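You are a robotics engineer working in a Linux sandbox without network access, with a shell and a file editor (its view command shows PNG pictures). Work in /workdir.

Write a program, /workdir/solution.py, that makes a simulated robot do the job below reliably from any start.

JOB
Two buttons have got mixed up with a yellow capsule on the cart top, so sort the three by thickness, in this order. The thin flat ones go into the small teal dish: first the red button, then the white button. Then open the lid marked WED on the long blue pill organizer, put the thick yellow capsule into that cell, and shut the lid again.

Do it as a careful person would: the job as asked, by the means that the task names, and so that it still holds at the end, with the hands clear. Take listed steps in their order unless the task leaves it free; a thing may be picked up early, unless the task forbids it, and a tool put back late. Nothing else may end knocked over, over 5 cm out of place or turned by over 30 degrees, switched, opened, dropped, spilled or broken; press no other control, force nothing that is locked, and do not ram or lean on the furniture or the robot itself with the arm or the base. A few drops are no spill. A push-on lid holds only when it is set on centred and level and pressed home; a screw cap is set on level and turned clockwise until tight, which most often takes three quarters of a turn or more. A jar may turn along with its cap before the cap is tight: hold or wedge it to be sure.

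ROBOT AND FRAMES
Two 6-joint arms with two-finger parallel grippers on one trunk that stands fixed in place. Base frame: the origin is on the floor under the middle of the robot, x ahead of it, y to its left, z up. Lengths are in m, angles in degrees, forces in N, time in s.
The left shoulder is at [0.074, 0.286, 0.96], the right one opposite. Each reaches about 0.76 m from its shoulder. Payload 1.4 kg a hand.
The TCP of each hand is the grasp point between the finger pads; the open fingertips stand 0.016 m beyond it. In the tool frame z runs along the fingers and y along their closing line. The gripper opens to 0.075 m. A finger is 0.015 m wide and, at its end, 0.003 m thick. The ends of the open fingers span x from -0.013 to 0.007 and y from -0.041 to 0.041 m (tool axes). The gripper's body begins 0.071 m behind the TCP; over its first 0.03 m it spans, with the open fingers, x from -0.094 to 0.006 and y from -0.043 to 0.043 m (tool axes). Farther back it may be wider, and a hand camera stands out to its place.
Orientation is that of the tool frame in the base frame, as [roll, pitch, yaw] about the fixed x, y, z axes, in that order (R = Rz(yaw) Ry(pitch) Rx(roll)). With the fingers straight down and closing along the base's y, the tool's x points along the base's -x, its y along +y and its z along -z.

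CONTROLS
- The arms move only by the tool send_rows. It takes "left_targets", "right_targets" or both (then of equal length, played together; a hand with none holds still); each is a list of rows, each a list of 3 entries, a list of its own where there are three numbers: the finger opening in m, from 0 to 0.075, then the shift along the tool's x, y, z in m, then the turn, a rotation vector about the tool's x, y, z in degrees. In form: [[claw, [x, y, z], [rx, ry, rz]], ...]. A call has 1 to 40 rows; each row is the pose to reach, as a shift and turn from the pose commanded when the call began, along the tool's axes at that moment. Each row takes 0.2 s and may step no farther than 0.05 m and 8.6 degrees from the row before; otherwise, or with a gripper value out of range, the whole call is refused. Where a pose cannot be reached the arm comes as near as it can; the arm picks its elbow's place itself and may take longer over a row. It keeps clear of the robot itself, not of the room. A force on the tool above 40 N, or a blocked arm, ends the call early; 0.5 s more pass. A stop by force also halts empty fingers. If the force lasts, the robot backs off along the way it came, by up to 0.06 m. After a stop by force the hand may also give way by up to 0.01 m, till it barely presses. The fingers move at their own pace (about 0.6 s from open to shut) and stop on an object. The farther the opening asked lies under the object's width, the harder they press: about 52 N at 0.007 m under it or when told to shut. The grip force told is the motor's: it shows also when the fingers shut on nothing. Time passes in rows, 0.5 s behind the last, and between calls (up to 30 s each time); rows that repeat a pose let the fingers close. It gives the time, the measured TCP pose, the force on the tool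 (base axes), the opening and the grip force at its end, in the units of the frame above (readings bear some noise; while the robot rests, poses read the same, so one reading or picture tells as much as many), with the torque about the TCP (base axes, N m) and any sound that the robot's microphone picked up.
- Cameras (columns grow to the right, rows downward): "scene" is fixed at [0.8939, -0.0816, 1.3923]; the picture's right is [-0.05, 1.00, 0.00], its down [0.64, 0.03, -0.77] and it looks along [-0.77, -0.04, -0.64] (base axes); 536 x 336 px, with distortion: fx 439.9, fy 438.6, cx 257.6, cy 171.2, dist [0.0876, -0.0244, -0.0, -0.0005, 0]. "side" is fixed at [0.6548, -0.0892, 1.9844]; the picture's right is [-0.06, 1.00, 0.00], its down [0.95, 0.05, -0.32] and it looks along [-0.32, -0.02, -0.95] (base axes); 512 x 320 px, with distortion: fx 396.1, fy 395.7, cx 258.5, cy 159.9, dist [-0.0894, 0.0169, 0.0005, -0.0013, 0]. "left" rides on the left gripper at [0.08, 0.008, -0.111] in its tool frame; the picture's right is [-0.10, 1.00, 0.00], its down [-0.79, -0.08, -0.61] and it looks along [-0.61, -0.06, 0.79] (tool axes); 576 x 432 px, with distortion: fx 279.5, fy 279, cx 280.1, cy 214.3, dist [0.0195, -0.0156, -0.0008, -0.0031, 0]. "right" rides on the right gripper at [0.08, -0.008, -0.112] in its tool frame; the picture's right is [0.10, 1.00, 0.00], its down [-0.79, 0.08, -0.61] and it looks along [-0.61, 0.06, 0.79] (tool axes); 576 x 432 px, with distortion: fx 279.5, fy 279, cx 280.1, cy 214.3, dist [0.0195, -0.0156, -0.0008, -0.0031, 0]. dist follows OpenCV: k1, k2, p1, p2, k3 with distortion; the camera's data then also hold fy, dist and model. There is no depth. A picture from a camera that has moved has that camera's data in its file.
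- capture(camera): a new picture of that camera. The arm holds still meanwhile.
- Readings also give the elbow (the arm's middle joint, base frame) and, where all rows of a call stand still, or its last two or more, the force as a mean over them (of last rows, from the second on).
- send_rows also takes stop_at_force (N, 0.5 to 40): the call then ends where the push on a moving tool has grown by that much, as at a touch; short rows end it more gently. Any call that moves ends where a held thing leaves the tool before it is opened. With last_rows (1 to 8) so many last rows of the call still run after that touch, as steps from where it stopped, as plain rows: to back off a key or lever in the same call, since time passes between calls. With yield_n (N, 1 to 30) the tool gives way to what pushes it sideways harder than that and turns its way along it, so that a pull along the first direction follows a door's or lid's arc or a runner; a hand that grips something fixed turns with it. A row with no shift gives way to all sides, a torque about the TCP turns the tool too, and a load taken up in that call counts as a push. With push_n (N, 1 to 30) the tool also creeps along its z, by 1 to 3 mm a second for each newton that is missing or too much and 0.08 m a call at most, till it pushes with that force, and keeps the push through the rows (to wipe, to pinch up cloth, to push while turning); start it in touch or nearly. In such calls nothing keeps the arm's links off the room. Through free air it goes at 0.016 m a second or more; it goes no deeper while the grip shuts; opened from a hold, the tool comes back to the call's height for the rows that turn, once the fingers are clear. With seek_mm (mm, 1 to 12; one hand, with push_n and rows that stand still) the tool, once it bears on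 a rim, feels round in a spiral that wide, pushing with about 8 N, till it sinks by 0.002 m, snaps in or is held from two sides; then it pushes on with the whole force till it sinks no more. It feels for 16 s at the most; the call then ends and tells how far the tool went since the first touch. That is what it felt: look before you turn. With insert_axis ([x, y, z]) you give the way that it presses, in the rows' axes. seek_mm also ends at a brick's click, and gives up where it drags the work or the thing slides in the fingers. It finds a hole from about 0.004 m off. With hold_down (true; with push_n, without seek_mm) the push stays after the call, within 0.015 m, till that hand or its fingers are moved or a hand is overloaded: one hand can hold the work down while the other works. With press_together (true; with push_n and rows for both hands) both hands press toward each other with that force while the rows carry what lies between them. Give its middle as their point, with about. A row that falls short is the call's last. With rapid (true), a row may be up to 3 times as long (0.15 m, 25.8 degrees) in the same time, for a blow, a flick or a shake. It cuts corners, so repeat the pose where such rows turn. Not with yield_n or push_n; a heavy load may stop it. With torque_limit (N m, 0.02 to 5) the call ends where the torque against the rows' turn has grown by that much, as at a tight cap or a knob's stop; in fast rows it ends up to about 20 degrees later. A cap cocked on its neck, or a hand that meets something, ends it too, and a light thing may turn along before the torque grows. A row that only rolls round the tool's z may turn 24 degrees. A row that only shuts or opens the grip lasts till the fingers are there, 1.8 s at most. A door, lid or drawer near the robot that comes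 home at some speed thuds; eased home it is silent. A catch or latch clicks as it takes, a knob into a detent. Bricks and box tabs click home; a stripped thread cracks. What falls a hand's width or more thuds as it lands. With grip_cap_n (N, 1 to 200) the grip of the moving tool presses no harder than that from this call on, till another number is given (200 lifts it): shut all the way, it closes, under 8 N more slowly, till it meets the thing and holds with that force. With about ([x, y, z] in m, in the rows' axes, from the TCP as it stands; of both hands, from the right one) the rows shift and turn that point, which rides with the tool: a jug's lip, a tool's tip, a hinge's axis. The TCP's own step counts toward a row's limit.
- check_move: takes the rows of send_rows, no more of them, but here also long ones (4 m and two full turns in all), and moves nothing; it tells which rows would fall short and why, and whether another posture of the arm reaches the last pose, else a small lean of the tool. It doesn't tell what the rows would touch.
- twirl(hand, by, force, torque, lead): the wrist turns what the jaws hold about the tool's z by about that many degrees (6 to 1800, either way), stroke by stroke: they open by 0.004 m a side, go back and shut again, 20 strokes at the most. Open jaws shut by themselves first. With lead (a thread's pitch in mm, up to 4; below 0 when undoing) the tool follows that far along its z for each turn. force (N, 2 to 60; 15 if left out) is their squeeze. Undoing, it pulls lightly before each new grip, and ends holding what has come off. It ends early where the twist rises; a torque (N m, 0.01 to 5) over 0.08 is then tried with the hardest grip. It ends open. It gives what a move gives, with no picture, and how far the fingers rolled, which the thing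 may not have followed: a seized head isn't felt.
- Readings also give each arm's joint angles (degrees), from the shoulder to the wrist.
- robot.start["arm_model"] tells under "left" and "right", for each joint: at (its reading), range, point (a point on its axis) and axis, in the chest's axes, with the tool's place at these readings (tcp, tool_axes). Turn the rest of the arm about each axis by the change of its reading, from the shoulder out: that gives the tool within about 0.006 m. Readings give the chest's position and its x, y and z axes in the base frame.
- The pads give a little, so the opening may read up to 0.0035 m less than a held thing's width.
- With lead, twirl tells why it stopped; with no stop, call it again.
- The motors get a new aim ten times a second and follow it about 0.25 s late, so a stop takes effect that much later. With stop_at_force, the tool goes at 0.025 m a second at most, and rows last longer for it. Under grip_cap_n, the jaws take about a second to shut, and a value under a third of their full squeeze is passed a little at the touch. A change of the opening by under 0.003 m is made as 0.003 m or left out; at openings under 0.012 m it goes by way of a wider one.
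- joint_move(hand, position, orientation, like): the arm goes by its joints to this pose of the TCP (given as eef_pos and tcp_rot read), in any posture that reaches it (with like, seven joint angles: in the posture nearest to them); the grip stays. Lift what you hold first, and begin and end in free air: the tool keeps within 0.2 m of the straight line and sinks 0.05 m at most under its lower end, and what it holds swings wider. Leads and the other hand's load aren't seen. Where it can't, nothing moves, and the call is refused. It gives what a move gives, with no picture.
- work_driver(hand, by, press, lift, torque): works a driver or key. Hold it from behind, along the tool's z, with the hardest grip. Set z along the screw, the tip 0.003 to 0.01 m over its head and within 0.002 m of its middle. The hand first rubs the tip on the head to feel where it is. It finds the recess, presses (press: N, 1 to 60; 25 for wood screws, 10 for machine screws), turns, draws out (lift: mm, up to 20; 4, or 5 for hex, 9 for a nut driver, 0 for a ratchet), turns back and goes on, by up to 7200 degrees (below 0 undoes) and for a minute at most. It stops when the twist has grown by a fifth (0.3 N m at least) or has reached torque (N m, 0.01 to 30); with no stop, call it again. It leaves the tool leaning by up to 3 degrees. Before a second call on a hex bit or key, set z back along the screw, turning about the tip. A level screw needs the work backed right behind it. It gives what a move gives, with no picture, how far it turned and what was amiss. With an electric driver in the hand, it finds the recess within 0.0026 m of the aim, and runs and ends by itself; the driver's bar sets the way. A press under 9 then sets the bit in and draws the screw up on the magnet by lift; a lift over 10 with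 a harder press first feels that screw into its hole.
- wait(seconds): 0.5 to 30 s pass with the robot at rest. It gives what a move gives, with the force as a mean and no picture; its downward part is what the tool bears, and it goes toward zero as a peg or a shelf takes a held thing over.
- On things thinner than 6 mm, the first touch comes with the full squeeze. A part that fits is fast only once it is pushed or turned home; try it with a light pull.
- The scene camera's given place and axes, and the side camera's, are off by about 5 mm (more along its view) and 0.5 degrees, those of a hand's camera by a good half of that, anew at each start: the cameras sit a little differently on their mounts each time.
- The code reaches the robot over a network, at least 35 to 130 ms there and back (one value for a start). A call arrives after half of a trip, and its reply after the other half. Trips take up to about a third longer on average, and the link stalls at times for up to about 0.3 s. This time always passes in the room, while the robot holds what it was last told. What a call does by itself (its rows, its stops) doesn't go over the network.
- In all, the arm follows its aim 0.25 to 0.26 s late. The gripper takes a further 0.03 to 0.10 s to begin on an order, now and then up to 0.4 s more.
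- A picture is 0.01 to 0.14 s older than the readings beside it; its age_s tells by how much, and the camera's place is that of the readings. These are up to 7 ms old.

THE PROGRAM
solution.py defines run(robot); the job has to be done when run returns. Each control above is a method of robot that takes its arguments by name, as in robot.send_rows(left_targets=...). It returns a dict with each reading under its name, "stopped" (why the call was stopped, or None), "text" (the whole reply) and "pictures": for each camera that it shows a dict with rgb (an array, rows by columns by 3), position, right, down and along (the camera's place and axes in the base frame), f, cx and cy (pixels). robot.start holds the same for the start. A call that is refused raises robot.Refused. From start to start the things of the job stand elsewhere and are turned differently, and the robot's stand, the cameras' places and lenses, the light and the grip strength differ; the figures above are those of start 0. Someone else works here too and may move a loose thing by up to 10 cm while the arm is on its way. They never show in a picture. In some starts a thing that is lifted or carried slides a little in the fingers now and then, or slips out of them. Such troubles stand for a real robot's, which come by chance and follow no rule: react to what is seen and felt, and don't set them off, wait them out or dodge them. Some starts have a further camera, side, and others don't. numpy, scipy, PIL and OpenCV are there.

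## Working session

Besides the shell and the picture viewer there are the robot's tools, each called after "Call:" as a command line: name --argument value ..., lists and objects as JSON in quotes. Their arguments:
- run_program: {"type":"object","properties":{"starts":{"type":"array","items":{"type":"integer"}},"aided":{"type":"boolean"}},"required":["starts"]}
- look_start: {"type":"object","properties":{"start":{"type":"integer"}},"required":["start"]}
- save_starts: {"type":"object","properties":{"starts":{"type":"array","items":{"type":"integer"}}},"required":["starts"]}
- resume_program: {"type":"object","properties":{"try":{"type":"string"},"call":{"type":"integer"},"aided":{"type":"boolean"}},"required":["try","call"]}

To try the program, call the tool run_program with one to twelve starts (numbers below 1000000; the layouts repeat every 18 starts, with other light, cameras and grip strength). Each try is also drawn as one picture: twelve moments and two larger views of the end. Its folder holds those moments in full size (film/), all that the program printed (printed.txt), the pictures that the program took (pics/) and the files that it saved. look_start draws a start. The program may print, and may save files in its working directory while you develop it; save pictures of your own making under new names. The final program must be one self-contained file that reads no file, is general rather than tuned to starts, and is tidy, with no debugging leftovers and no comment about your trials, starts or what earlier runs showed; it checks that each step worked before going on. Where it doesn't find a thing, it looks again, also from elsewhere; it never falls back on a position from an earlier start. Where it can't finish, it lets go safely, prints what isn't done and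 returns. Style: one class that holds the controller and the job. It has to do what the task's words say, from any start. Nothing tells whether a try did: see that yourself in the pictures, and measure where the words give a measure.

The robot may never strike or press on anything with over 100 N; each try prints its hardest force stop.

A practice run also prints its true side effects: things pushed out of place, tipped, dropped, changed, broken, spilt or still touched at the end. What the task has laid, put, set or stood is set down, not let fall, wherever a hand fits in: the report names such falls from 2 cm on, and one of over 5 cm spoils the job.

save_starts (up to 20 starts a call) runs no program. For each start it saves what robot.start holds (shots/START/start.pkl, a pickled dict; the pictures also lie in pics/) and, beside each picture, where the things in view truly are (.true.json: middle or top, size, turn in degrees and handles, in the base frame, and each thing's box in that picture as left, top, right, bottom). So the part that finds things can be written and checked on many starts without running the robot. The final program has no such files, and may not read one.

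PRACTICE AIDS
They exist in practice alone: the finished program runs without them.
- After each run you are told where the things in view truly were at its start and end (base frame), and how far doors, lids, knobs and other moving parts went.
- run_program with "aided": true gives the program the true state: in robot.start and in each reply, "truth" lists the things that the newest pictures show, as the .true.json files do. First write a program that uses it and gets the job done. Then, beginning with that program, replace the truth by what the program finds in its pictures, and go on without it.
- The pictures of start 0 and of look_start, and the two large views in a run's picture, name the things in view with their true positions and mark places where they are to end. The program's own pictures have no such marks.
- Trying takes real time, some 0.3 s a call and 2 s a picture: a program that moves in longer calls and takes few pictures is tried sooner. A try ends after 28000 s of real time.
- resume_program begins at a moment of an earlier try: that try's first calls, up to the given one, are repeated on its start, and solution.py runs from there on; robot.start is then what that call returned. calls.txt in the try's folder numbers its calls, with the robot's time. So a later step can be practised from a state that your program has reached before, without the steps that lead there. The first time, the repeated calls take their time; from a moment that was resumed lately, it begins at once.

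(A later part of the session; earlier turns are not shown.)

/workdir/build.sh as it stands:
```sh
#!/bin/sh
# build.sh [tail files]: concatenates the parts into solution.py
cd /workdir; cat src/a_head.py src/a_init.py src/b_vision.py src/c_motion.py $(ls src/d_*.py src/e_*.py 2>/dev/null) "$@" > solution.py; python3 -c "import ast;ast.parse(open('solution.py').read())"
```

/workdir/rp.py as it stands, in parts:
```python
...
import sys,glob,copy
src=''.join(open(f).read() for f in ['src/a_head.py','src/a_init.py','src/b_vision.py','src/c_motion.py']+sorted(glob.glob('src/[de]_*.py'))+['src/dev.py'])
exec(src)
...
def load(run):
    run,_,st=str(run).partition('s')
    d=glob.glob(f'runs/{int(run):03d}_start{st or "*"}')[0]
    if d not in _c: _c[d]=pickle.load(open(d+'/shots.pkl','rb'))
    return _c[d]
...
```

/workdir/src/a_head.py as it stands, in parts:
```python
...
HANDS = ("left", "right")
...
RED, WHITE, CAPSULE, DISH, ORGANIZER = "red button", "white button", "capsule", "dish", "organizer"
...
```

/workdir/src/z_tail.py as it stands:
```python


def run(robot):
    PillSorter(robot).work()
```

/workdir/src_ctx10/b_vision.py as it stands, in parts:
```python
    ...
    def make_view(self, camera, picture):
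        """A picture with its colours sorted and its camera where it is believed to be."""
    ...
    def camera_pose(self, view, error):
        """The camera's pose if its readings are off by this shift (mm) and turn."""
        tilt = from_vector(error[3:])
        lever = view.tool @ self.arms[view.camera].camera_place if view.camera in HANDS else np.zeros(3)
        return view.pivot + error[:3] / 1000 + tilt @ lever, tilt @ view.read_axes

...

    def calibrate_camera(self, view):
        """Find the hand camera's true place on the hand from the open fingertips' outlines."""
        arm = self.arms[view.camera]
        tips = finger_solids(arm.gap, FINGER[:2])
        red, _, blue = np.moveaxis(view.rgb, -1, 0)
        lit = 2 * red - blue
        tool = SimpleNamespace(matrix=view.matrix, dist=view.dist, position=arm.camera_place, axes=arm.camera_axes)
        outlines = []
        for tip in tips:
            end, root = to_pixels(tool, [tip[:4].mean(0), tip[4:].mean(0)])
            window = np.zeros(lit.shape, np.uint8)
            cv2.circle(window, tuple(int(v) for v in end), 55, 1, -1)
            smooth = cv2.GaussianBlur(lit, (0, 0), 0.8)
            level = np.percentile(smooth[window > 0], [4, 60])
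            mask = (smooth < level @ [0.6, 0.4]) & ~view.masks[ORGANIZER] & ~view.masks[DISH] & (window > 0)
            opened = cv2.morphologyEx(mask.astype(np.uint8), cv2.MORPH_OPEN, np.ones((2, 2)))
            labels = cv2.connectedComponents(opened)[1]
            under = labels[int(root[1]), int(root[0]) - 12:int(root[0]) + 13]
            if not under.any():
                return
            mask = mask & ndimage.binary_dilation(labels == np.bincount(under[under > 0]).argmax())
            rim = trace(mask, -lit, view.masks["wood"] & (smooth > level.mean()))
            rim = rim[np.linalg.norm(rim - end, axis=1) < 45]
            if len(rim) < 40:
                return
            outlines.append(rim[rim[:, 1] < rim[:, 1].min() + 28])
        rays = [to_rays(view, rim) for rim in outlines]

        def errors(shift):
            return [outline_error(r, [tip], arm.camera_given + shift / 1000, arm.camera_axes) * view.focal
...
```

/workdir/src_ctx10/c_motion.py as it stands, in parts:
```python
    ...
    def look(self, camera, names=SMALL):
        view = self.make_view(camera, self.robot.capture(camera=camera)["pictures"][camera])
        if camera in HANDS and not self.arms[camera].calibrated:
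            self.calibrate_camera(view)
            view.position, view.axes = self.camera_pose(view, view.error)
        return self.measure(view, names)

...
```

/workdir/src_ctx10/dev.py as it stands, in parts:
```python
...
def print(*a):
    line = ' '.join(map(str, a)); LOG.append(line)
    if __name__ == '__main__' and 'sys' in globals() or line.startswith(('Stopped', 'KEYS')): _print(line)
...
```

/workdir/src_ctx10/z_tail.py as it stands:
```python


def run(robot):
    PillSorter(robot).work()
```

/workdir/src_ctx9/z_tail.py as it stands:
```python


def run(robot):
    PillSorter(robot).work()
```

View /workdir/view/b.png

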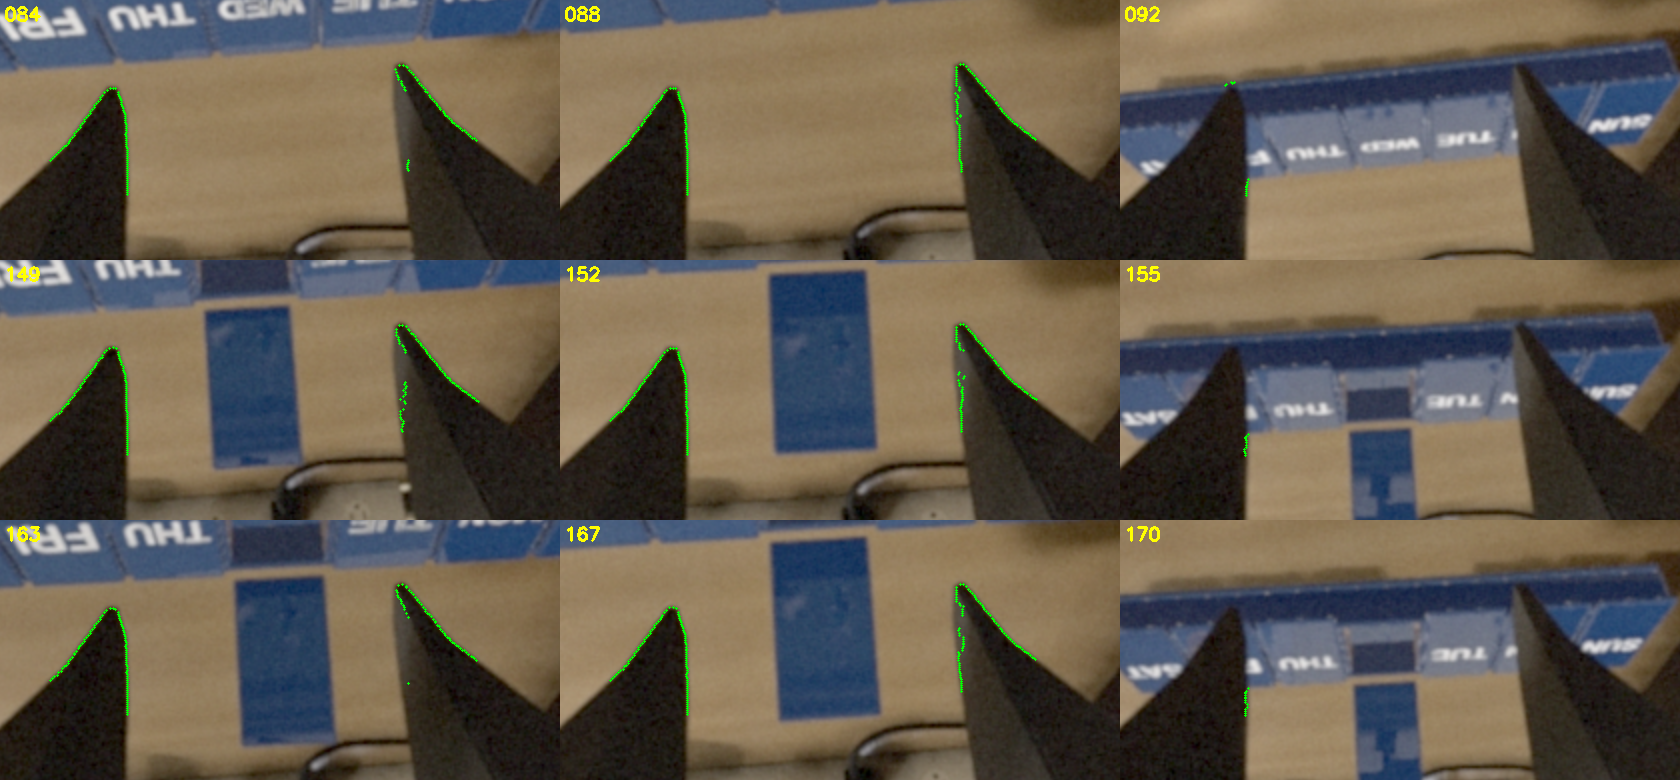

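```bash
cd /workdir && cp -r src src_ctx12 && python3 - <<'E'
p='src/b_vision.py'; s=open(p).read()
s=s.replace('''    def calibrate_camera(self, view):
        """Find the hand camera's true place on the hand from the open fingertips' outlines."""''','''    def calibrate_camera(self, view, share):
        """Find the hand camera's true place on the hand from the open fingertips' outlines.
        A finger may be as light as this share of the way from black to the cart top."""''')
s=s.replace('''            level = np.percentile(smooth[window > 0], [4, 60])
            mask = (smooth < level @ [0.6, 0.4]) & ~view.masks[ORGANIZER] & ~view.masks[DISH] & (window > 0)''','''            dark, light = np.percentile(smooth[window > 0], [4, 60])
            level = (smooth - dark) / max(light - dark, 1.0)
            mask = (level < share) & ~view.masks[ORGANIZER] & ~view.masks[DISH] & (window > 0)''')
s=s.replace('''view.masks["wood"] & (smooth > level.mean()))''','''view.masks["wood"] & (level > share + 0.1))''')
open(p,'w').write(s)
p='src/c_motion.py'; s=open(p).read()
s=s.replace('''        if camera in HANDS and not self.arms[camera].calibrated:
            self.calibrate_camera(view)
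            view.position, view.axes = self.camera_pose(view, view.error)
''','''        for share in (0.4, 0.6):
            if camera in HANDS and not self.arms[camera].calibrated:
                self.calibrate_camera(view, share)
                view.position, view.axes = self.camera_pose(view, view.error)
''')
open(p,'w').write(s)
E
grep -n "calibrate_camera" src/*.py exp/all.py; cat src/a_head.py src/a_init.py src/b_vision.py src/c_motion.py src/d_*.py src/e_*.py src/z_tail.py > cand.py; diff final_v3.py cand.py
cat > calall.py <<'E'
import glob,json,pickle,numpy as np,cv2
old={}; exec(open('final_v3.py').read(),old); new={}; exec(open('cand.py').read(),new)
from types import SimpleNamespace
S=pickle.load(open('shots/77/start.pkl','rb'))
def cal(M,f,cam,*a):
    c=M['PillSorter'](SimpleNamespace(start=S)); p=json.load(open(f[:-3]+'json')); p['rgb']=cv2.imread(f)[...,::-1].copy()
    c.calibrate_camera(c.make_view(cam,p),*a); arm=c.arms[cam]
    return (arm.camera_place-arm.camera_given)*1000 if arm.calibrated else None
same=0;n=0;diffs=[];only=[];none=[]
for d in sorted(glob.glob('runs/05[67]_start*')+glob.glob('runs/049_start*')):
    for cam in ('right','left'):
        fs=[f for f in sorted(glob.glob(f'{d}/pics/*_{cam}.png')) if '/000_' not in f][:3]
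        got=False
        for f in fs:
            o,a,b=cal(old,f,cam),cal(new,f,cam,0.4),cal(new,f,cam,0.6); n+=1
            same+= (o is None and a is None) or (o is not None and a is not None and np.abs(o-a).max()<0.01)
            if a is not None and b is not None: diffs.append(b-a)
            if a is None and b is not None: only.append((f[5:],b.round(1)))
            got|= a is not None or b is not None
        if not got: none.append((d,cam))
print('same as before',same,'of',n); diffs=np.array(diffs); print('0.6 vs 0.4: n',len(diffs),'mean',diffs.mean(0).round(2),'max',np.abs(diffs).max(0).round(2))
print('only 0.6:',only); print('none:',none)
E
python3 calall.py
```

```text
src/b_vision.py:314:    def calibrate_camera(self, view, share):
src/c_motion.py:126:                self.calibrate_camera(view, share)
624,625c624,626
<     def calibrate_camera(self, view):
<         """Find the hand camera's true place on the hand from the open fingertips' outlines."""
---
>     def calibrate_camera(self, view, share):
>         """Find the hand camera's true place on the hand from the open fingertips' outlines.
>         A finger may be as light as this share of the way from black to the cart top."""
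637,638c638,640
<             level = np.percentile(smooth[window > 0], [4, 60])
<             mask = (smooth < level @ [0.6, 0.4]) & ~view.masks[ORGANIZER] & ~view.masks[DISH] & (window > 0)
---
>             dark, light = np.percentile(smooth[window > 0], [4, 60])
>             level = (smooth - dark) / max(light - dark, 1.0)
>             mask = (level < share) & ~view.masks[ORGANIZER] & ~view.masks[DISH] & (window > 0)
645c647
<             rim = trace(mask, -lit, view.masks["wood"] & (smooth > level.mean()))
---
>             rim = trace(mask, -lit, view.masks["wood"] & (level > share + 0.1))
784,786c786,789
<         if camera in HANDS and not self.arms[camera].calibrated:
<             self.calibrate_camera(view)
<             view.position, view.axes = self.camera_pose(view, view.error)
---
>         for share in (0.4, 0.6):
>             if camera in HANDS and not self.arms[camera].calibrated:
>                 self.calibrate_camera(view, share)
>                 view.position, view.axes = self.camera_pose(view, view.error)
same as before 216 of 216
0.6 vs 0.4: n 103 mean [ 0.04  0.04 -0.43] max [0.2  0.19 1.89]
only 0.6: [('049_start55/pics/089_left.png', array([-1.6,  0.8,  2.5])), ('049_start56/pics/099_left.png', array([-0.4,  0.5, -0.1])), ('049_start58/pics/080_left.png', array([ 0.9,  1.4, -2.5])), ('049_start58/pics/082_left.png', array([ 0.9,  1.4, -2.5])), ('049_start59/pics/084_left.png', array([-2.9,  3.1,  2.4])), ('049_start60/pics/085_left.png', array([1.1, 1.6, 2. ])), ('049_start61/pics/091_left.png', array([-4. ,  2.2,  2.1])), ('049_start62/pics/089_left.png', array([ 3.7,  1.5, -5.6])), ('049_start63/pics/084_left.png', array([ 0. , -0.9, -3.5])), ('049_start64/pics/085_left.png', array([ 4.1,  1.8, -4.5])), ('049_start65/pics/085_left.png',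 array([ 1.5, -0.1,  0.9])), ('056_start66/pics/107_left.png', array([-1.3,  0.6,  6. ])), ('056_start67/pics/083_left.png', array([ 1.9,  1.5, -2.2])), ('056_start67/pics/090_left.png', array([ 1.9,  1.5, -3.1])), ('056_start68/pics/084_left.png', array([-2.6,  0.8,  1.1])), ('056_start69/pics/093_left.png', array([-0.3,  3.1, -1.5])), ('056_start69/pics/097_left.png', array([-0.3,  3.1, -1.7])), ('056_start70/pics/100_left.png', array([-1.3,  0.3, -3. ])), ('056_start70/pics/104_left.png', array([-1.3,  0.3, -3.2])), ('056_start73/pics/009_right.png', array([-2.2,  1.1, -0.6])), ('056_start73/pics/094_left.png', array([-0.6,  2.6, -1.1])), ('056_start73/pics/097_left.png', array([-0.5,  2.6, -1.1])), ('056_start74/pics/124_left.png', array([-1.1,  0.1, -1.3])), ('056_start74/pics/126_left.png', array([-1.1,  0.1, -1.3])), ('056_start75/pics/005_right.png', array([-4.5, -0.9,  3.4])), ('056_start77/pics/084_left.png', array([ 1.8,  2.4, -3.4])), ('056_start77/pics/088_left.png', array([ 1.8,  2.4, -3.6])), ('057_start1009/pics/089_left.png', array([ 0.4,  2.5, -1.3])), ('057_start31337/pics/079_left.png', array([1.2, 3. , 0.6])), ('057_start600001/pics/086_left.png', array([ 0.9,  1.3, -1.6])), ('057_start78/pics/062_left.png', array([3.1, 1.5, 0.7])), ('057_start79/pics/082_left.png', array([-4.4, -2.5,  4.8])), ('057_start80/pics/087_left.png', array([-2.1, -2.6,  8.8])), ('057_start81/pics/004_right.png', array([-1. ,  3.5,  1. ])), ('057_start81/pics/011_right.png', array([-1. ,  3.5,  1.1])), ('057_start81/pics/091_left.png', array([1.8, 2.2, 0.8])), ('057_start82/pics/008_right.png', array([-3.2, -0.7,  0.1])), ('057_start83/pics/005_right.png', array([-2. ,  0.2,  3.7])), ('057_start83/pics/091_left.png', array([-4.8,  0.8,  5.7])), ('057_start83/pics/098_left.png',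 array([-4.7,  0.8,  5.5])), ('057_start987654/pics/095_left.png', array([-4.4,  1.8,  3.7]))]
none: []
```

```bash
cd /workdir && cat >> calall.py <<'E'
E
python3 - <<'E'
src=open('/workdir/calall.py').read().split("same=0")[0]; exec(src)
d46=[];d44=[];big=[]
for d in sorted(glob.glob('runs/05[67]_start*')+glob.glob('runs/049_start*')):
    for cam in ('right','left'):
        fs=[f for f in sorted(glob.glob(f'{d}/pics/*_{cam}.png')) if '/000_' not in f][:5]
        r=[(cal(new,f,cam,0.4),cal(new,f,cam,0.6)) for f in fs]
        A=[a for a,b in r if a is not None]
        first=next((a if a is not None else b for a,b in r if a is not None or b is not None),None)
        if A:
            d44+=[a-A[0] for a in A[1:]]
            if np.abs(first-A[0]).max()>0: d46.append(first-A[0]); big.append((d[5:],cam,(first-A[0]).round(1).tolist()))
print('0.4 vs 0.4',len(d44),np.std(d44,0).round(2),np.abs(d44).max(0).round(2))
print('new first vs old first',len(d46),np.mean(d46,0).round(2),np.std(d46,0).round(2),np.abs(d46).max(0).round(2))
E
```

```text
0.4 vs 0.4 39 [0.07 0.06 0.51] [0.27 0.14 2.  ]
new first vs old first 15 [ 0.01  0.03 -0.13] [0.05 0.04 0.29] [0.15 0.12 0.74]
```

```bash
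cd /workdir && ./build.sh src/z_tail.py && cmp solution.py cand.py && cp solution.py final_v4.py && awk 'length>120' solution.py | wc -l
```

```text
0
```

Call:
run_program --starts '[77,84,85,86,87,88,89,90,91,92,93,94]'

```text
start 77: the program ran to its end; ended at 375 s after 164 calls; force stops 0; side effects: none; picture: runs/059_start77/film.png
truly, at the start (base frame, m): coat button middle [0.387, 0.073, 0.802], turned 9.0 degrees; pill dish middle [0.442, -0.182, 0.81], turned 144.0 degrees; coat button middle [0.37, -0.028, 0.802], turned 84.0 degrees; morning pill organizer wednesday lid middle [0.465, 0.1, 0.826], turned to -0.0 degrees (shut 0.0, open 110.0); fish oil capsule middle [0.364, 0.133, 0.805], turned 146.0 degrees; morning pill organizer wednesday cell top [0.47, 0.1, 0.804], turned -90.0 degrees; microwave power dial middle [0.383, 0.32, 1.04], turned to 180.0 degrees (shut 0.0, open 180.0); microwave timer middle [0.383, 0.32, 0.93], turned to 0.0 degrees (shut 0.0, open 200.0); morning pill organizer tuesday lid middle [0.465, 0.136, 0.826], turned to -0.0 degrees (shut 0.0, open 110.0); morning pill organizer monday lid middle [0.465, 0.171, 0.826], turned to -0.0 degrees (shut 0.0, open 110.0); morning pill organizer sunday lid middle [0.465, 0.207, 0.826], turned to -0.0 degrees (shut 0.0, open 110.0); morning pill organizer thursday lid middle [0.465, 0.064, 0.826], turned to -0.0 degrees (shut 0.0, open 110.0); morning pill organizer middle [0.47, 0.1, 0.812], turned -90.0 degrees; morning pill organizer friday lid middle [0.465, 0.028, 0.826], turned to -0.0 degrees (shut 0.0, open 110.0); morning pill organizer saturday lid middle [0.465, -0.007, 0.826], turned to -0.0 degrees (shut 0.0, open 110.0); cart leaf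 bracket middle [0.339, 0.334, 0.733], turned to 0.0 degrees (shut 0.0, open 90.0)
truly, at the end (base frame, m): coat button middle [0.424, -0.184, 0.807], turned 9.0 degrees; pill dish middle [0.442, -0.182, 0.81], turned 144.0 degrees; coat button middle [0.464, -0.183, 0.807], turned 82.0 degrees; morning pill organizer wednesday lid middle [0.473, 0.1, 0.826], turned to -0.0 degrees (shut 0.0, open 110.0); fish oil capsule middle [0.475, 0.095, 0.809], turned 160.0 degrees; morning pill organizer wednesday cell top [0.478, 0.099, 0.804], turned -93.0 degrees; microwave power dial middle [0.383, 0.32, 1.04], turned to 180.0 degrees (shut 0.0, open 180.0); cart leaf bracket middle [0.339, 0.334, 0.733], turned to 0.0 degrees (shut 0.0, open 90.0); morning pill organizer sunday lid middle [0.478, 0.207, 0.826], turned to -0.0 degrees (shut 0.0, open 110.0); morning pill organizer monday lid middle [0.476, 0.171, 0.826], turned to -0.0 degrees (shut 0.0, open 110.0); morning pill organizer tuesday lid middle [0.474, 0.135, 0.826], turned to -0.0 degrees (shut 0.0, open 110.0); morning pill organizer middle [0.478, 0.099, 0.812], turned -93.0 degrees; morning pill organizer thursday lid middle [0.471, 0.064, 0.826], turned to -0.0 degrees (shut 0.0, open 110.0); morning pill organizer friday lid middle [0.469, 0.028, 0.826], turned to -0.0 degrees (shut 0.0, open 110.0); morning pill organizer saturday lid middle [0.468, -0.007, 0.826], turned to -0.0 degrees (shut 0.0, open 110.0); microwave middle [0.591, 0.52, 0.967], turned -90.0 degrees
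truly, parts that move: morning pill organizer wednesday lid turns from 0 (shut) to 110 (open) degrees: -0 at the start, -0 to 108.1 on the way, -0 at the end; microwave power dial turns from 0 (shut) to 180 (open) degrees: 180 at the start, 180 to 180 on the way, 180 at the end; microwave timer turns from 0 (shut) to 200 (open) degrees: 0 at the start, 0 to 0 on the way, 0 at the end; morning pill organizer tuesday lid turns from 0 (shut) to 110 (open) degrees: -0 at the start, -0 to -0 on the way, -0 at the end; morning pill organizer monday lid turns from 0 (shut) to 110 (open) degrees: -0 at the start, -0 to -0 on the way, -0 at the end; morning pill organizer sunday lid turns from 0 (shut) to 110 (open) degrees: -0 at the start, -0 to -0 on the way, -0 at the end; morning pill organizer thursday lid turns from 0 (shut) to 110 (open) degrees: -0 at the start, -0 to -0 on the way, -0 at the end; morning pill organizer friday lid turns from 0 (shut) to 110 (open) degrees: -0 at the start, -0 to -0 on the way, -0 at the end

start 84: the program ran to its end; ended at 399 s after 170 calls; force stops 0; side effects: none; picture: runs/059_start84/film.png
truly, at the start (base frame, m): coat button middle [0.422, 0.063, 0.802], turned 50.0 degrees; pill dish middle [0.53, -0.143, 0.81], turned -47.0 degrees; coat button middle [0.406, -0.043, 0.802], turned 170.0 degrees; morning pill organizer wednesday lid middle [0.473, 0.07, 0.826], turned to -0.0 degrees (shut 0.0, open 110.0); fish oil capsule middle [0.409, 0.145, 0.805], turned -62.0 degrees; morning pill organizer wednesday cell top [0.478, 0.07, 0.804], turned -90.0 degrees; microwave power dial middle [0.433, 0.37, 1.04], turned to 180.0 degrees (shut 0.0, open 180.0); morning pill organizer sunday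 lid middle [0.473, 0.177, 0.826], turned to -0.0 degrees (shut 0.0, open 110.0); morning pill organizer monday lid middle [0.473, 0.141, 0.826], turned to -0.0 degrees (shut 0.0, open 110.0); microwave timer middle [0.433, 0.37, 0.93], turned to 0.0 degrees (shut 0.0, open 200.0); morning pill organizer tuesday lid middle [0.473, 0.106, 0.826], turned to -0.0 degrees (shut 0.0, open 110.0); morning pill organizer saturday lid middle [0.473, -0.037, 0.826], turned to -0.0 degrees (shut 0.0, open 110.0); morning pill organizer thursday lid middle [0.473, 0.034, 0.826], turned to -0.0 degrees (shut 0.0, open 110.0); morning pill organizer friday lid middle [0.473, -0.002, 0.826], turned to -0.0 degrees (shut 0.0, open 110.0); morning pill organizer middle [0.478, 0.07, 0.812], turned -90.0 degrees; cart leaf bracket middle [0.389, 0.384, 0.733], turned to 0.0 degrees (shut 0.0, open 90.0)
truly, at the end (base frame, m): coat button middle [0.552, -0.141, 0.807], turned 48.0 degrees; pill dish middle [0.531, -0.142, 0.81], turned -48.0 degrees; coat button middle [0.515, -0.135, 0.807], turned -175.0 degrees; morning pill organizer wednesday lid middle [0.478, 0.07, 0.826], turned to -0.0 degrees (shut 0.0, open 110.0); morning pill organizer wednesday cell top [0.483, 0.07, 0.804], turned -92.0 degrees; microwave timer middle [0.433, 0.37, 0.93], turned to 0.0 degrees (shut 0.0, open 200.0); microwave power dial middle [0.433, 0.37, 1.04], turned to 180.0 degrees (shut 0.0, open 180.0); morning pill organizer sunday lid middle [0.481, 0.177, 0.826], turned to -0.0 degrees (shut 0.0, open 110.0); cart leaf bracket middle [0.389, 0.384, 0.733], turned to 0.0 degrees (shut 0.0, open 90.0); morning pill organizer monday lid middle [0.48, 0.142, 0.826], turned to -0.0 degrees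 (shut 0.0, open 110.0); morning pill organizer tuesday lid middle [0.479, 0.106, 0.826], turned to -0.0 degrees (shut 0.0, open 110.0); morning pill organizer middle [0.483, 0.07, 0.812], turned -92.0 degrees; morning pill organizer thursday lid middle [0.477, 0.035, 0.826], turned to -0.0 degrees (shut 0.0, open 110.0); morning pill organizer saturday lid middle [0.475, -0.037, 0.826], turned to -0.0 degrees (shut 0.0, open 110.0); morning pill organizer friday lid middle [0.476, -0.001, 0.826], turned to -0.0 degrees (shut 0.0, open 110.0); microwave door middle [0.453, 0.626, 0.972], turned to 0.0 degrees (shut 0.0, open 100.0)
truly, parts that move: morning pill organizer wednesday lid turns from 0 (shut) to 110 (open) degrees: -0 at the start, -0 to 107.2 on the way, -0 at the end; microwave power dial turns from 0 (shut) to 180 (open) degrees: 180 at the start, 180 to 180 on the way, 180 at the end; morning pill organizer sunday lid turns from 0 (shut) to 110 (open) degrees: -0 at the start, -0 to -0 on the way, -0 at the end; morning pill organizer monday lid turns from 0 (shut) to 110 (open) degrees: -0 at the start, -0 to -0 on the way, -0 at the end; microwave timer turns from 0 (shut) to 200 (open) degrees: 0 at the start, 0 to 0 on the way, 0 at the end; morning pill organizer tuesday lid turns from 0 (shut) to 110 (open) degrees: -0 at the start, -0 to -0 on the way, -0 at the end; morning pill organizer saturday lid turns from 0 (shut) to 110 (open) degrees: -0 at the start, -0 to -0 on the way, -0 at the end; morning pill organizer thursday lid turns from 0 (shut) to 110 (open) degrees: -0 at the start, -0 to -0 on the way, -0 at the end

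start 85: the program ran to its end; ended at 622 s after 232 calls; force stops 0; side effects: none; picture: runs/059_start85/film.png
truly, at the start (base frame, m): coat button middle [0.425, 0.043, 0.802], turned -52.0 degrees; pill dish middle [0.495, -0.109, 0.81], turned 78.0 degrees; coat button middle [0.367, -0.085, 0.802], turned -178.0 degrees; morning pill organizer wednesday lid middle [0.497, 0.12, 0.826], turned to -0.0 degrees (shut 0.0, open 110.0); fish oil capsule middle [0.397, 0.105, 0.805], turned 53.0 degrees; morning pill organizer wednesday cell top [0.502, 0.12, 0.804], turned -90.0 degrees; morning pill organizer tuesday lid middle [0.497, 0.156, 0.826], turned to -0.0 degrees (shut 0.0, open 110.0); morning pill organizer monday lid middle [0.497, 0.191, 0.826], turned to -0.0 degrees (shut 0.0, open 110.0); microwave timer middle [0.383, 0.42, 0.93], turned to 0.0 degrees (shut 0.0, open 200.0); morning pill organizer sunday lid middle [0.497, 0.227, 0.826], turned to -0.0 degrees (shut 0.0, open 110.0); morning pill organizer thursday lid middle [0.497, 0.084, 0.826], turned to -0.0 degrees (shut 0.0, open 110.0); morning pill organizer middle [0.502, 0.12, 0.812], turned -90.0 degrees; morning pill organizer friday lid middle [0.497, 0.048, 0.826], turned to -0.0 degrees (shut 0.0, open 110.0); morning pill organizer saturday lid middle [0.497, 0.013, 0.826], turned to -0.0 degrees (shut 0.0, open 110.0); cart leaf bracket middle [0.339, 0.434, 0.733], turned to 0.0 degrees (shut 0.0, open 90.0)
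truly, at the end (base frame, m): coat button middle [0.481, -0.113, 0.807], turned -51.0 degrees; pill dish middle [0.496, -0.112, 0.81], turned 78.0 degrees; coat button middle [0.513, -0.112, 0.807], turned -176.0 degrees; morning pill organizer wednesday lid middle [0.506, 0.124, 0.826], turned to -0.0 degrees (shut 0.0, open 110.0); fish oil capsule middle [0.397, 0.105, 0.805], turned 53.0 degrees; morning pill organizer wednesday cell top [0.511, 0.124, 0.804], turned -91.0 degrees; cart leaf bracket middle [0.339, 0.434, 0.733], turned to 0.0 degrees (shut 0.0, open 90.0); morning pill organizer sunday lid middle [0.509, 0.231, 0.826], turned to -0.0 degrees (shut 0.0, open 110.0); morning pill organizer monday lid middle [0.508, 0.196, 0.826], turned to -0.0 degrees (shut 0.0, open 110.0); morning pill organizer tuesday lid middle [0.507, 0.16, 0.826], turned to -0.0 degrees (shut 0.0, open 110.0); morning pill organizer middle [0.511, 0.124, 0.812], turned -91.0 degrees; morning pill organizer thursday lid middle [0.506, 0.088, 0.826], turned to -0.0 degrees (shut 0.0, open 110.0); morning pill organizer friday lid middle [0.505, 0.053, 0.826], turned to -0.0 degrees (shut 0.0, open 110.0); morning pill organizer saturday lid middle [0.504, 0.017, 0.826], turned to -0.0 degrees (shut 0.0, open 110.0); microwave middle [0.591, 0.62, 0.967], turned -90.0 degrees; cart drop leaf middle [0.315, 0.4, 0.539], turned to -0.0 degrees (shut 0.0, open 90.0)
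truly, parts that move: morning pill organizer wednesday lid turns from 0 (shut) to 110 (open) degrees: -0 at the start, -0 to -0 on the way, -0 at the end; morning pill organizer tuesday lid turns from 0 (shut) to 110 (open) degrees: -0 at the start, -0 to -0 on the way, -0 at the end; morning pill organizer monday lid turns from 0 (shut) to 110 (open) degrees: -0 at the start, -0 to -0 on the way, -0 at the end; microwave timer turns from 0 (shut) to 200 (open) degrees: 0 at the start, 0 to 0 on the way, 0 at the end; morning pill organizer sunday lid turns from 0 (shut) to 110 (open) degrees: -0 at the start, -0 to -0 on the way, -0 at the end; morning pill organizer thursday lid turns from 0 (shut) to 110 (open) degrees: -0 at the start, -0 to -0 on the way, -0 at the end; morning pill organizer friday lid turns from 0 (shut) to 110 (open) degrees: -0 at the start, -0 to -0 on the way, -0 at the end; morning pill organizer saturday lid turns from 0 (shut) to 110 (open) degrees: -0 at the start, -0 to -0 on the way, -0 at the end
Stopped, as the lid doesn't open. Not done: open the WED lid, put the capsule into the WED cell, shut the WED lid.

start 86: the program ran to its end; ended at 479 s after 213 calls; force stops 0; side effects: none; picture: runs/059_start86/film.png
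truly, at the start (base frame, m): coat button middle [0.37, -0.097, 0.802], turned -134.0 degrees; pill dish middle [0.47, -0.213, 0.81], turned 0.0 degrees; coat button middle [0.382, -0.186, 0.802], turned 93.0 degrees; morning pill organizer wednesday lid middle [0.465, -0.023, 0.826], turned to -0.0 degrees (shut 0.0, open 110.0); fish oil capsule middle [0.38, -0.044, 0.805], turned -148.0 degrees; morning pill organizer wednesday cell top [0.47, -0.023, 0.804], turned -90.0 degrees; morning pill organizer saturday lid middle [0.465, -0.13, 0.826], turned to -0.0 degrees (shut 0.0, open 110.0); morning pill organizer sunday lid middle [0.465, 0.084, 0.826], turned to -0.0 degrees (shut 0.0, open 110.0); microwave timer middle [0.383, 0.32, 0.93], turned to 0.0 degrees (shut 0.0, open 200.0); morning pill organizer friday lid middle [0.465, -0.095, 0.826], turned to -0.0 degrees (shut 0.0, open 110.0); morning pill organizer monday lid middle [0.465, 0.048, 0.826], turned to -0.0 degrees (shut 0.0, open 110.0); morning pill organizer tuesday lid middle [0.465, 0.013, 0.826], turned to -0.0 degrees (shut 0.0, open 110.0); morning pill organizer thursday lid middle [0.465, -0.059, 0.826], turned to -0.0 degrees (shut 0.0, open 110.0); morning pill organizer middle [0.47, -0.023, 0.812], turned -90.0 degrees; cart leaf bracket middle [0.339, 0.334, 0.733], turned to 0.0 degrees (shut 0.0, open 90.0)
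truly, at the end (base frame, m): coat button middle [0.453, -0.214, 0.807], turned -134.0 degrees; pill dish middle [0.47, -0.213, 0.81], turned 0.0 degrees; coat button middle [0.489, -0.218, 0.807], turned 92.0 degrees; morning pill organizer wednesday lid middle [0.47, -0.023, 0.826], turned to -0.0 degrees (shut 0.0, open 110.0); morning pill organizer wednesday cell top [0.475, -0.023, 0.804], turned -92.0 degrees; cart leaf bracket middle [0.339, 0.334, 0.733], turned to 0.0 degrees (shut 0.0, open 90.0); morning pill organizer saturday lid middle [0.467, -0.13, 0.826], turned to -0.0 degrees (shut 0.0, open 110.0); morning pill organizer friday lid middle [0.468, -0.094, 0.826], turned to -0.0 degrees (shut 0.0, open 110.0); morning pill organizer sunday lid middle [0.473, 0.084, 0.826], turned to -0.0 degrees (shut 0.0, open 110.0); morning pill organizer thursday lid middle [0.469, -0.059, 0.826], turned to -0.0 degrees (shut 0.0, open 110.0); microwave door middle [0.403, 0.576, 0.972], turned to 0.0 degrees (shut 0.0, open 100.0); morning pill organizer monday lid middle [0.472, 0.048, 0.826], turned to -0.0 degrees (shut 0.0, open 110.0); utensil carousel turntable middle [0.5, 0.468, 1.148], turned to 0.0 degrees (shut 0.0, open 360.0); morning pill organizer middle [0.475, -0.023, 0.812], turned -92.0 degrees; morning pill organizer tuesday lid middle [0.471, 0.013, 0.826], turned to -0.0 degrees (shut 0.0, open 110.0); microwave middle [0.591, 0.52, 0.967], turned -90.0 degrees
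truly, parts that move: morning pill organizer wednesday lid turns from 0 (shut) to 110 (open) degrees: -0 at the start, -0 to 106.1 on the way, -0 at the end; morning pill organizer saturday lid turns from 0 (shut) to 110 (open) degrees: -0 at the start, -0 to -0 on the way, -0 at the end; morning pill organizer sunday lid turns from 0 (shut) to 110 (open) degrees: -0 at the start, -0 to -0 on the way, -0 at the end; microwave timer turns from 0 (shut) to 200 (open) degrees: 0 at the start, 0 to 0 on the way, 0 at the end; morning pill organizer friday lid turns from 0 (shut) to 110 (open) degrees: -0 at the start, -0 to -0 on the way, -0 at the end; morning pill organizer monday lid turns from 0 (shut) to 110 (open) degrees: -0 at the start, -0 to -0 on the way, -0 at the end; morning pill organizer tuesday lid turns from 0 (shut) to 110 (open) degrees: -0 at the start, -0 to -0 on the way, -0 at the end; morning pill organizer thursday lid turns from 0 (shut) to 110 (open) degrees: -0 at the start, -0 to 0.1 on the way, -0 at the end

start 87: the program ran to its end; ended at 489 s after 217 calls; force stops 0; side effects: none; picture: runs/059_start87/film.png
truly, at the start (base frame, m): coat button middle [0.416, 0.039, 0.802], turned -47.0 degrees; pill dish middle [0.503, -0.131, 0.81], turned -8.0 degrees; coat button middle [0.413, -0.108, 0.802], turned -169.0 degrees; morning pill organizer wednesday lid middle [0.515, 0.103, 0.826], turned to -0.0 degrees (shut 0.0, open 110.0); fish oil capsule middle [0.456, 0.081, 0.805], turned -164.0 degrees; morning pill organizer wednesday cell top [0.52, 0.103, 0.804], turned -90.0 degrees; microwave timer middle [0.433, 0.37, 0.93], turned to 0.0 degrees (shut 0.0, open 200.0); morning pill organizer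 tuesday lid middle [0.515, 0.139, 0.826], turned to -0.0 degrees (shut 0.0, open 110.0); morning pill organizer monday lid middle [0.515, 0.174, 0.826], turned to -0.0 degrees (shut 0.0, open 110.0); morning pill organizer sunday lid middle [0.515, 0.21, 0.826], turned to -0.0 degrees (shut 0.0, open 110.0); morning pill organizer thursday lid middle [0.515, 0.067, 0.826], turned to -0.0 degrees (shut 0.0, open 110.0); morning pill organizer middle [0.52, 0.103, 0.812], turned -90.0 degrees; morning pill organizer friday lid middle [0.515, 0.031, 0.826], turned to -0.0 degrees (shut 0.0, open 110.0); morning pill organizer saturday lid middle [0.515, -0.004, 0.826], turned to -0.0 degrees (shut 0.0, open 110.0); cart leaf bracket middle [0.389, 0.384, 0.733], turned to 0.0 degrees (shut 0.0, open 90.0)
truly, at the end (base frame, m): coat button middle [0.486, -0.133, 0.807], turned -46.0 degrees; pill dish middle [0.503, -0.131, 0.81], turned -8.0 degrees; coat button middle [0.528, -0.13, 0.807], turned -170.0 degrees; morning pill organizer wednesday lid middle [0.523, 0.101, 0.826], turned to -0.0 degrees (shut 0.0, open 110.0); fish oil capsule middle [0.528, 0.099, 0.809], turned -177.0 degrees; morning pill organizer wednesday cell top [0.528, 0.101, 0.804], turned -94.0 degrees; cart leaf bracket middle [0.389, 0.384, 0.733], turned to 0.0 degrees (shut 0.0, open 90.0); morning pill organizer sunday lid middle [0.53, 0.208, 0.826], turned to -0.0 degrees (shut 0.0, open 110.0); morning pill organizer monday lid middle [0.528, 0.173, 0.826], turned to -0.0 degrees (shut 0.0, open 110.0); morning pill organizer tuesday lid middle [0.525, 0.137, 0.826], turned to -0.0 degrees (shut 0.0, open 110.0); morning pill organizer middle [0.528, 0.101, 0.812], turned -94.0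 degrees; morning pill organizer thursday lid middle [0.521, 0.066, 0.826], turned to -0.0 degrees (shut 0.0, open 110.0); morning pill organizer friday lid middle [0.519, 0.03, 0.826], turned to -0.0 degrees (shut 0.0, open 110.0); morning pill organizer saturday lid middle [0.517, -0.005, 0.826], turned to -0.0 degrees (shut 0.0, open 110.0); cart drop leaf middle [0.365, 0.35, 0.539], turned to -0.0 degrees (shut 0.0, open 90.0)
truly, parts that move: morning pill organizer wednesday lid turns from 0 (shut) to 110 (open) degrees: -0 at the start, -0 to 109.2 on the way, -0 at the end; microwave timer turns from 0 (shut) to 200 (open) degrees: 0 at the start, 0 to 0 on the way, 0 at the end; morning pill organizer tuesday lid turns from 0 (shut) to 110 (open) degrees: -0 at the start, -0 to -0 on the way, -0 at the end; morning pill organizer monday lid turns from 0 (shut) to 110 (open) degrees: -0 at the start, -0 to -0 on the way, -0 at the end; morning pill organizer sunday lid turns from 0 (shut) to 110 (open) degrees: -0 at the start, -0 to -0 on the way, -0 at the end; morning pill organizer thursday lid turns from 0 (shut) to 110 (open) degrees: -0 at the start, -0 to -0 on the way, -0 at the end; morning pill organizer friday lid turns from 0 (shut) to 110 (open) degrees: -0 at the start, -0 to -0 on the way, -0 at the end; morning pill organizer saturday lid turns from 0 (shut) to 110 (open) degrees: -0 at the start, -0 to -0 on the way, -0 at the end

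start 88: the program ran to its end; ended at 443 s after 194 calls; force stops 0; side effects: none; picture: runs/059_start88/film.png
truly, at the start (base frame, m): coat button middle [0.458, 0.04, 0.802], turned -12.0 degrees; pill dish middle [0.533, -0.215, 0.81], turned 16.0 degrees; coat button middle [0.434, -0.13, 0.802], turned -117.0 degrees; morning pill organizer wednesday lid middle [0.515, 0.075, 0.826], turned to -0.0 degrees (shut 0.0, open 110.0); fish oil capsule middle [0.416, 0.123, 0.805], turned 26.0 degrees; morning pill organizer wednesday cell top [0.52, 0.075, 0.804], turned -90.0 degrees; microwave power dial middle [0.433, 0.32, 1.04], turned to 180.0 degrees (shut 0.0, open 180.0); microwave timer middle [0.433, 0.32, 0.93], turned to 0.0 degrees (shut 0.0, open 200.0); morning pill organizer sunday lid middle [0.515, 0.182, 0.826], turned to -0.0 degrees (shut 0.0, open 110.0); morning pill organizer monday lid middle [0.515, 0.146, 0.826], turned to -0.0 degrees (shut 0.0, open 110.0); morning pill organizer tuesday lid middle [0.515, 0.111, 0.826], turned to -0.0 degrees (shut 0.0, open 110.0); morning pill organizer thursday lid middle [0.515, 0.039, 0.826], turned to -0.0 degrees (shut 0.0, open 110.0); morning pill organizer middle [0.52, 0.075, 0.812], turned -90.0 degrees; morning pill organizer saturday lid middle [0.515, -0.032, 0.826], turned to -0.0 degrees (shut 0.0, open 110.0); morning pill organizer friday lid middle [0.515, 0.003, 0.826], turned to -0.0 degrees (shut 0.0, open 110.0); cart leaf bracket middle [0.389, 0.334, 0.733], turned to 0.0 degrees (shut 0.0, open 90.0)
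truly, at the end (base frame, m): coat button middle [0.55, -0.216, 0.807], turned -10.0 degrees; pill dish middle [0.533, -0.215, 0.81], turned 15.0 degrees; coat button middle [0.52, -0.212, 0.807], turned -117.0 degrees; morning pill organizer wednesday lid middle [0.521, 0.075, 0.826], turned to -0.0 degrees (shut 0.0, open 110.0); fish oil capsule middle [0.523, 0.073, 0.809], turned 6.0 degrees; morning pill organizer wednesday cell top [0.526, 0.075, 0.804], turned -92.0 degrees; cart leaf bracket middle [0.389, 0.334, 0.733], turned to 0.0 degrees (shut 0.0, open 90.0); morning pill organizer sunday lid middle [0.524, 0.182, 0.826], turned to -0.0 degrees (shut 0.0, open 110.0); morning pill organizer monday lid middle [0.523, 0.146, 0.826], turned to -0.0 degrees (shut 0.0, open 110.0); morning pill organizer tuesday lid middle [0.522, 0.111, 0.826], turned to -0.0 degrees (shut 0.0, open 110.0); morning pill organizer middle [0.526, 0.075, 0.812], turned -92.0 degrees; morning pill organizer thursday lid middle [0.52, 0.039, 0.826], turned to -0.0 degrees (shut 0.0, open 110.0); morning pill organizer saturday lid middle [0.517, -0.032, 0.826], turned to -0.0 degrees (shut 0.0, open 110.0); morning pill organizer friday lid middle [0.518, 0.003, 0.826], turned to -0.0 degrees (shut 0.0, open 110.0); utensil carousel turntable middle [0.55, 0.468, 1.148], turned to 0.0 degrees (shut 0.0, open 360.0); microwave middle [0.641, 0.52, 0.967], turned -90.0 degrees
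truly, parts that move: morning pill organizer wednesday lid turns from 0 (shut) to 110 (open) degrees: -0 at the start, -0 to 105.4 on the way, -0 at the end; microwave power dial turns from 0 (shut) to 180 (open) degrees: 180 at the start, 180 to 180 on the way, 180 at the end; microwave timer turns from 0 (shut) to 200 (open) degrees: 0 at the start, 0 to 0 on the way, 0 at the end; morning pill organizer sunday lid turns from 0 (shut) to 110 (open) degrees: -0 at the start, -0 to -0 on the way, -0 at the end; morning pill organizer monday lid turns from 0 (shut) to 110 (open) degrees: -0 at the start, -0 to -0 on the way, -0 at the end; morning pill organizer tuesday lid turns from 0 (shut) to 110 (open) degrees: -0 at the start, -0 to -0 on the way, -0 at the end; morning pill organizer thursday lid turns from 0 (shut) to 110 (open) degrees: -0 at the start, -0 to -0 on the way, -0 at the end; morning pill organizer saturday lid turns from 0 (shut) to 110 (open) degrees: -0 at the start, -0 to -0 on the way, -0 at the end

start 89: the program ran to its end; ended at 386 s after 162 calls; force stops 0; side effects: none; picture: runs/059_start89/film.png
truly, at the start (base frame, m): coat button middle [0.39, 0.004, 0.802], turned 67.0 degrees; pill dish middle [0.568, -0.217, 0.81], turned 80.0 degrees; coat button middle [0.372, -0.065, 0.802], turned 68.0 degrees; morning pill organizer wednesday lid middle [0.444, 0.02, 0.826], turned to -0.0 degrees (shut 0.0, open 110.0); fish oil capsule middle [0.394, 0.097, 0.805], turned 33.0 degrees; morning pill organizer wednesday cell top [0.449, 0.02, 0.804], turned -90.0 degrees; morning pill organizer saturday lid middle [0.444, -0.087, 0.826], turned to -0.0 degrees (shut 0.0, open 110.0); microwave power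 dial middle [0.383, 0.32, 1.04], turned to 180.0 degrees (shut 0.0, open 180.0); morning pill organizer friday lid middle [0.444, -0.052, 0.826], turned to -0.0 degrees (shut 0.0, open 110.0); microwave timer middle [0.383, 0.32, 0.93], turned to 0.0 degrees (shut 0.0, open 200.0); morning pill organizer monday lid middle [0.444, 0.091, 0.826], turned to -0.0 degrees (shut 0.0, open 110.0); morning pill organizer sunday lid middle [0.444, 0.127, 0.826], turned to -0.0 degrees (shut 0.0, open 110.0); morning pill organizer tuesday lid middle [0.444, 0.056, 0.826], turned to -0.0 degrees (shut 0.0, open 110.0); morning pill organizer thursday lid middle [0.444, -0.016, 0.826], turned to -0.0 degrees (shut 0.0, open 110.0); morning pill organizer middle [0.449, 0.02, 0.812], turned -90.0 degrees; cart leaf bracket middle [0.339, 0.334, 0.733], turned to 0.0 degrees (shut 0.0, open 90.0)
truly, at the end (base frame, m): coat button middle [0.587, -0.22, 0.807], turned 65.0 degrees; pill dish middle [0.568, -0.218, 0.81], turned 80.0 degrees; coat button middle [0.554, -0.22, 0.807], turned 64.0 degrees; morning pill organizer wednesday lid middle [0.453, 0.02, 0.826], turned to -0.0 degrees (shut 0.0, open 110.0); morning pill organizer wednesday cell top [0.458, 0.019, 0.804], turned -93.0 degrees; microwave timer middle [0.383, 0.32, 0.93], turned to 0.0 degrees (shut 0.0, open 200.0); microwave power dial middle [0.383, 0.32, 1.04], turned to 180.0 degrees (shut 0.0, open 180.0); cart leaf bracket middle [0.339, 0.334, 0.733], turned to 0.0 degrees (shut 0.0, open 90.0); morning pill organizer sunday lid middle [0.458, 0.127, 0.826], turned to -0.0 degrees (shut 0.0, open 110.0); morning pill organizer saturday lid middle [0.447, -0.087, 0.826], turned to -0.0 degrees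 (shut 0.0, open 110.0); morning pill organizer monday lid middle [0.456, 0.091, 0.826], turned to -0.0 degrees (shut 0.0, open 110.0); microwave door middle [0.403, 0.576, 0.972], turned to 0.0 degrees (shut 0.0, open 100.0); morning pill organizer friday lid middle [0.449, -0.052, 0.826], turned to -0.0 degrees (shut 0.0, open 110.0); morning pill organizer tuesday lid middle [0.454, 0.055, 0.826], turned to -0.0 degrees (shut 0.0, open 110.0); morning pill organizer thursday lid middle [0.451, -0.016, 0.826], turned to -0.0 degrees (shut 0.0, open 110.0); utensil carousel turntable middle [0.5, 0.468, 1.148], turned to 0.0 degrees (shut 0.0, open 360.0)
truly, parts that move: morning pill organizer wednesday lid turns from 0 (shut) to 110 (open) degrees: -0 at the start, -0 to 106.6 on the way, -0 at the end; morning pill organizer saturday lid turns from 0 (shut) to 110 (open) degrees: -0 at the start, -0 to -0 on the way, -0 at the end; microwave power dial turns from 0 (shut) to 180 (open) degrees: 180 at the start, 180 to 180 on the way, 180 at the end; morning pill organizer friday lid turns from 0 (shut) to 110 (open) degrees: -0 at the start, -0 to -0 on the way, -0 at the end; microwave timer turns from 0 (shut) to 200 (open) degrees: 0 at the start, 0 to 0 on the way, 0 at the end; morning pill organizer monday lid turns from 0 (shut) to 110 (open) degrees: -0 at the start, -0 to -0 on the way, -0 at the end; morning pill organizer sunday lid turns from 0 (shut) to 110 (open) degrees: -0 at the start, -0 to -0 on the way, -0 at the end; morning pill organizer tuesday lid turns from 0 (shut) to 110 (open) degrees: -0 at the start, -0 to -0 on the way, -0 at the end

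start 90: the program ran to its end; ended at 377 s after 160 calls; force stops 0; side effects: none; picture: runs/059_start90/film.png
truly, at the start (base frame, m): coat button middle [0.356, -0.119, 0.802], turned -9.0 degrees; pill dish middle [0.47, -0.217, 0.81], turned 0.0 degrees; coat button middle [0.379, -0.207, 0.802], turned 74.0 degrees; morning pill organizer wednesday lid middle [0.465, -0.027, 0.826], turned to -0.0 degrees (shut 0.0, open 110.0); fish oil capsule middle [0.38, 0.039, 0.805], turned 160.0 degrees; morning pill organizer wednesday cell top [0.47, -0.027, 0.804], turned -90.0 degrees; morning pill organizer saturday lid middle [0.465, -0.134, 0.826], turned to -0.0 degrees (shut 0.0, open 110.0); morning pill organizer monday lid middle [0.465, 0.044, 0.826], turned to -0.0 degrees (shut 0.0, open 110.0); morning pill organizer friday lid middle [0.465, -0.099, 0.826], turned to -0.0 degrees (shut 0.0, open 110.0); morning pill organizer sunday lid middle [0.465, 0.08, 0.826], turned to -0.0 degrees (shut 0.0, open 110.0); morning pill organizer tuesday lid middle [0.465, 0.009, 0.826], turned to -0.0 degrees (shut 0.0, open 110.0); morning pill organizer thursday lid middle [0.465, -0.063, 0.826], turned to -0.0 degrees (shut 0.0, open 110.0); morning pill organizer middle [0.47, -0.027, 0.812], turned -90.0 degrees; microwave power dial middle [0.383, 0.32, 1.04], turned to 180.0 degrees (shut 0.0, open 180.0); microwave timer middle [0.383, 0.32, 0.93], turned to 0.0 degrees (shut 0.0, open 200.0); cart leaf bracket middle [0.339, 0.334, 0.733], turned to 0.0 degrees (shut 0.0, open 90.0)
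truly, at the end (base frame, m): coat button middle [0.456, -0.219, 0.807], turned -9.0 degrees; pill dish middle [0.471, -0.219, 0.81], turned 0.0 degrees; coat button middle [0.488, -0.217, 0.807], turned 76.0 degrees; morning pill organizer wednesday lid middle [0.469, -0.027, 0.826], turned to -0.0 degrees (shut 0.0, open 110.0); morning pill organizer wednesday cell top [0.474, -0.027, 0.804], turned -91.0 degrees; microwave timer middle [0.383, 0.32, 0.93], turned to 0.0 degrees (shut 0.0, open 200.0); microwave power dial middle [0.383, 0.32, 1.04], turned to 180.0 degrees (shut 0.0, open 180.0); cart leaf bracket middle [0.339, 0.334, 0.733], turned to 0.0 degrees (shut 0.0, open 90.0); morning pill organizer saturday lid middle [0.466, -0.134, 0.826], turned to -0.0 degrees (shut 0.0, open 110.0); morning pill organizer friday lid middle [0.467, -0.099, 0.826], turned to -0.0 degrees (shut 0.0, open 110.0); morning pill organizer sunday lid middle [0.472, 0.08, 0.826], turned to -0.0 degrees (shut 0.0, open 110.0); morning pill organizer thursday lid middle [0.468, -0.063, 0.826], turned to -0.0 degrees (shut 0.0, open 110.0); microwave door middle [0.403, 0.576, 0.972], turned to 0.0 degrees (shut 0.0, open 100.0); morning pill organizer monday lid middle [0.471, 0.044, 0.826], turned to -0.0 degrees (shut 0.0, open 110.0); utensil carousel turntable middle [0.5, 0.468, 1.148], turned to 0.0 degrees (shut 0.0, open 360.0); morning pill organizer middle [0.474, -0.027, 0.812], turned -91.0 degrees
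truly, parts that move: morning pill organizer wednesday lid turns from 0 (shut) to 110 (open) degrees: -0 at the start, -0 to 106.9 on the way, -0 at the end; morning pill organizer saturday lid turns from 0 (shut) to 110 (open) degrees: -0 at the start, -0 to -0 on the way, -0 at the end; morning pill organizer monday lid turns from 0 (shut) to 110 (open) degrees: -0 at the start, -0 to -0 on the way, -0 at the end; morning pill organizer friday lid turns from 0 (shut) to 110 (open) degrees: -0 at the start, -0 to -0 on the way, -0 at the end; morning pill organizer sunday lid turns from 0 (shut) to 110 (open) degrees: -0 at the start, -0 to -0 on the way, -0 at the end; morning pill organizer tuesday lid turns from 0 (shut) to 110 (open) degrees: -0 at the start, -0 to -0 on the way, -0 at the end; morning pill organizer thursday lid turns from 0 (shut) to 110 (open) degrees: -0 at the start, -0 to -0 on the way, -0 at the end; microwave power dial turns from 0 (shut) to 180 (open) degrees: 180 at the start, 180 to 180 on the way, 180 at the end

start 91: the program ran to its end; ended at 400 s after 164 calls; force stops 0; side effects: none; picture: runs/059_start91/film.png
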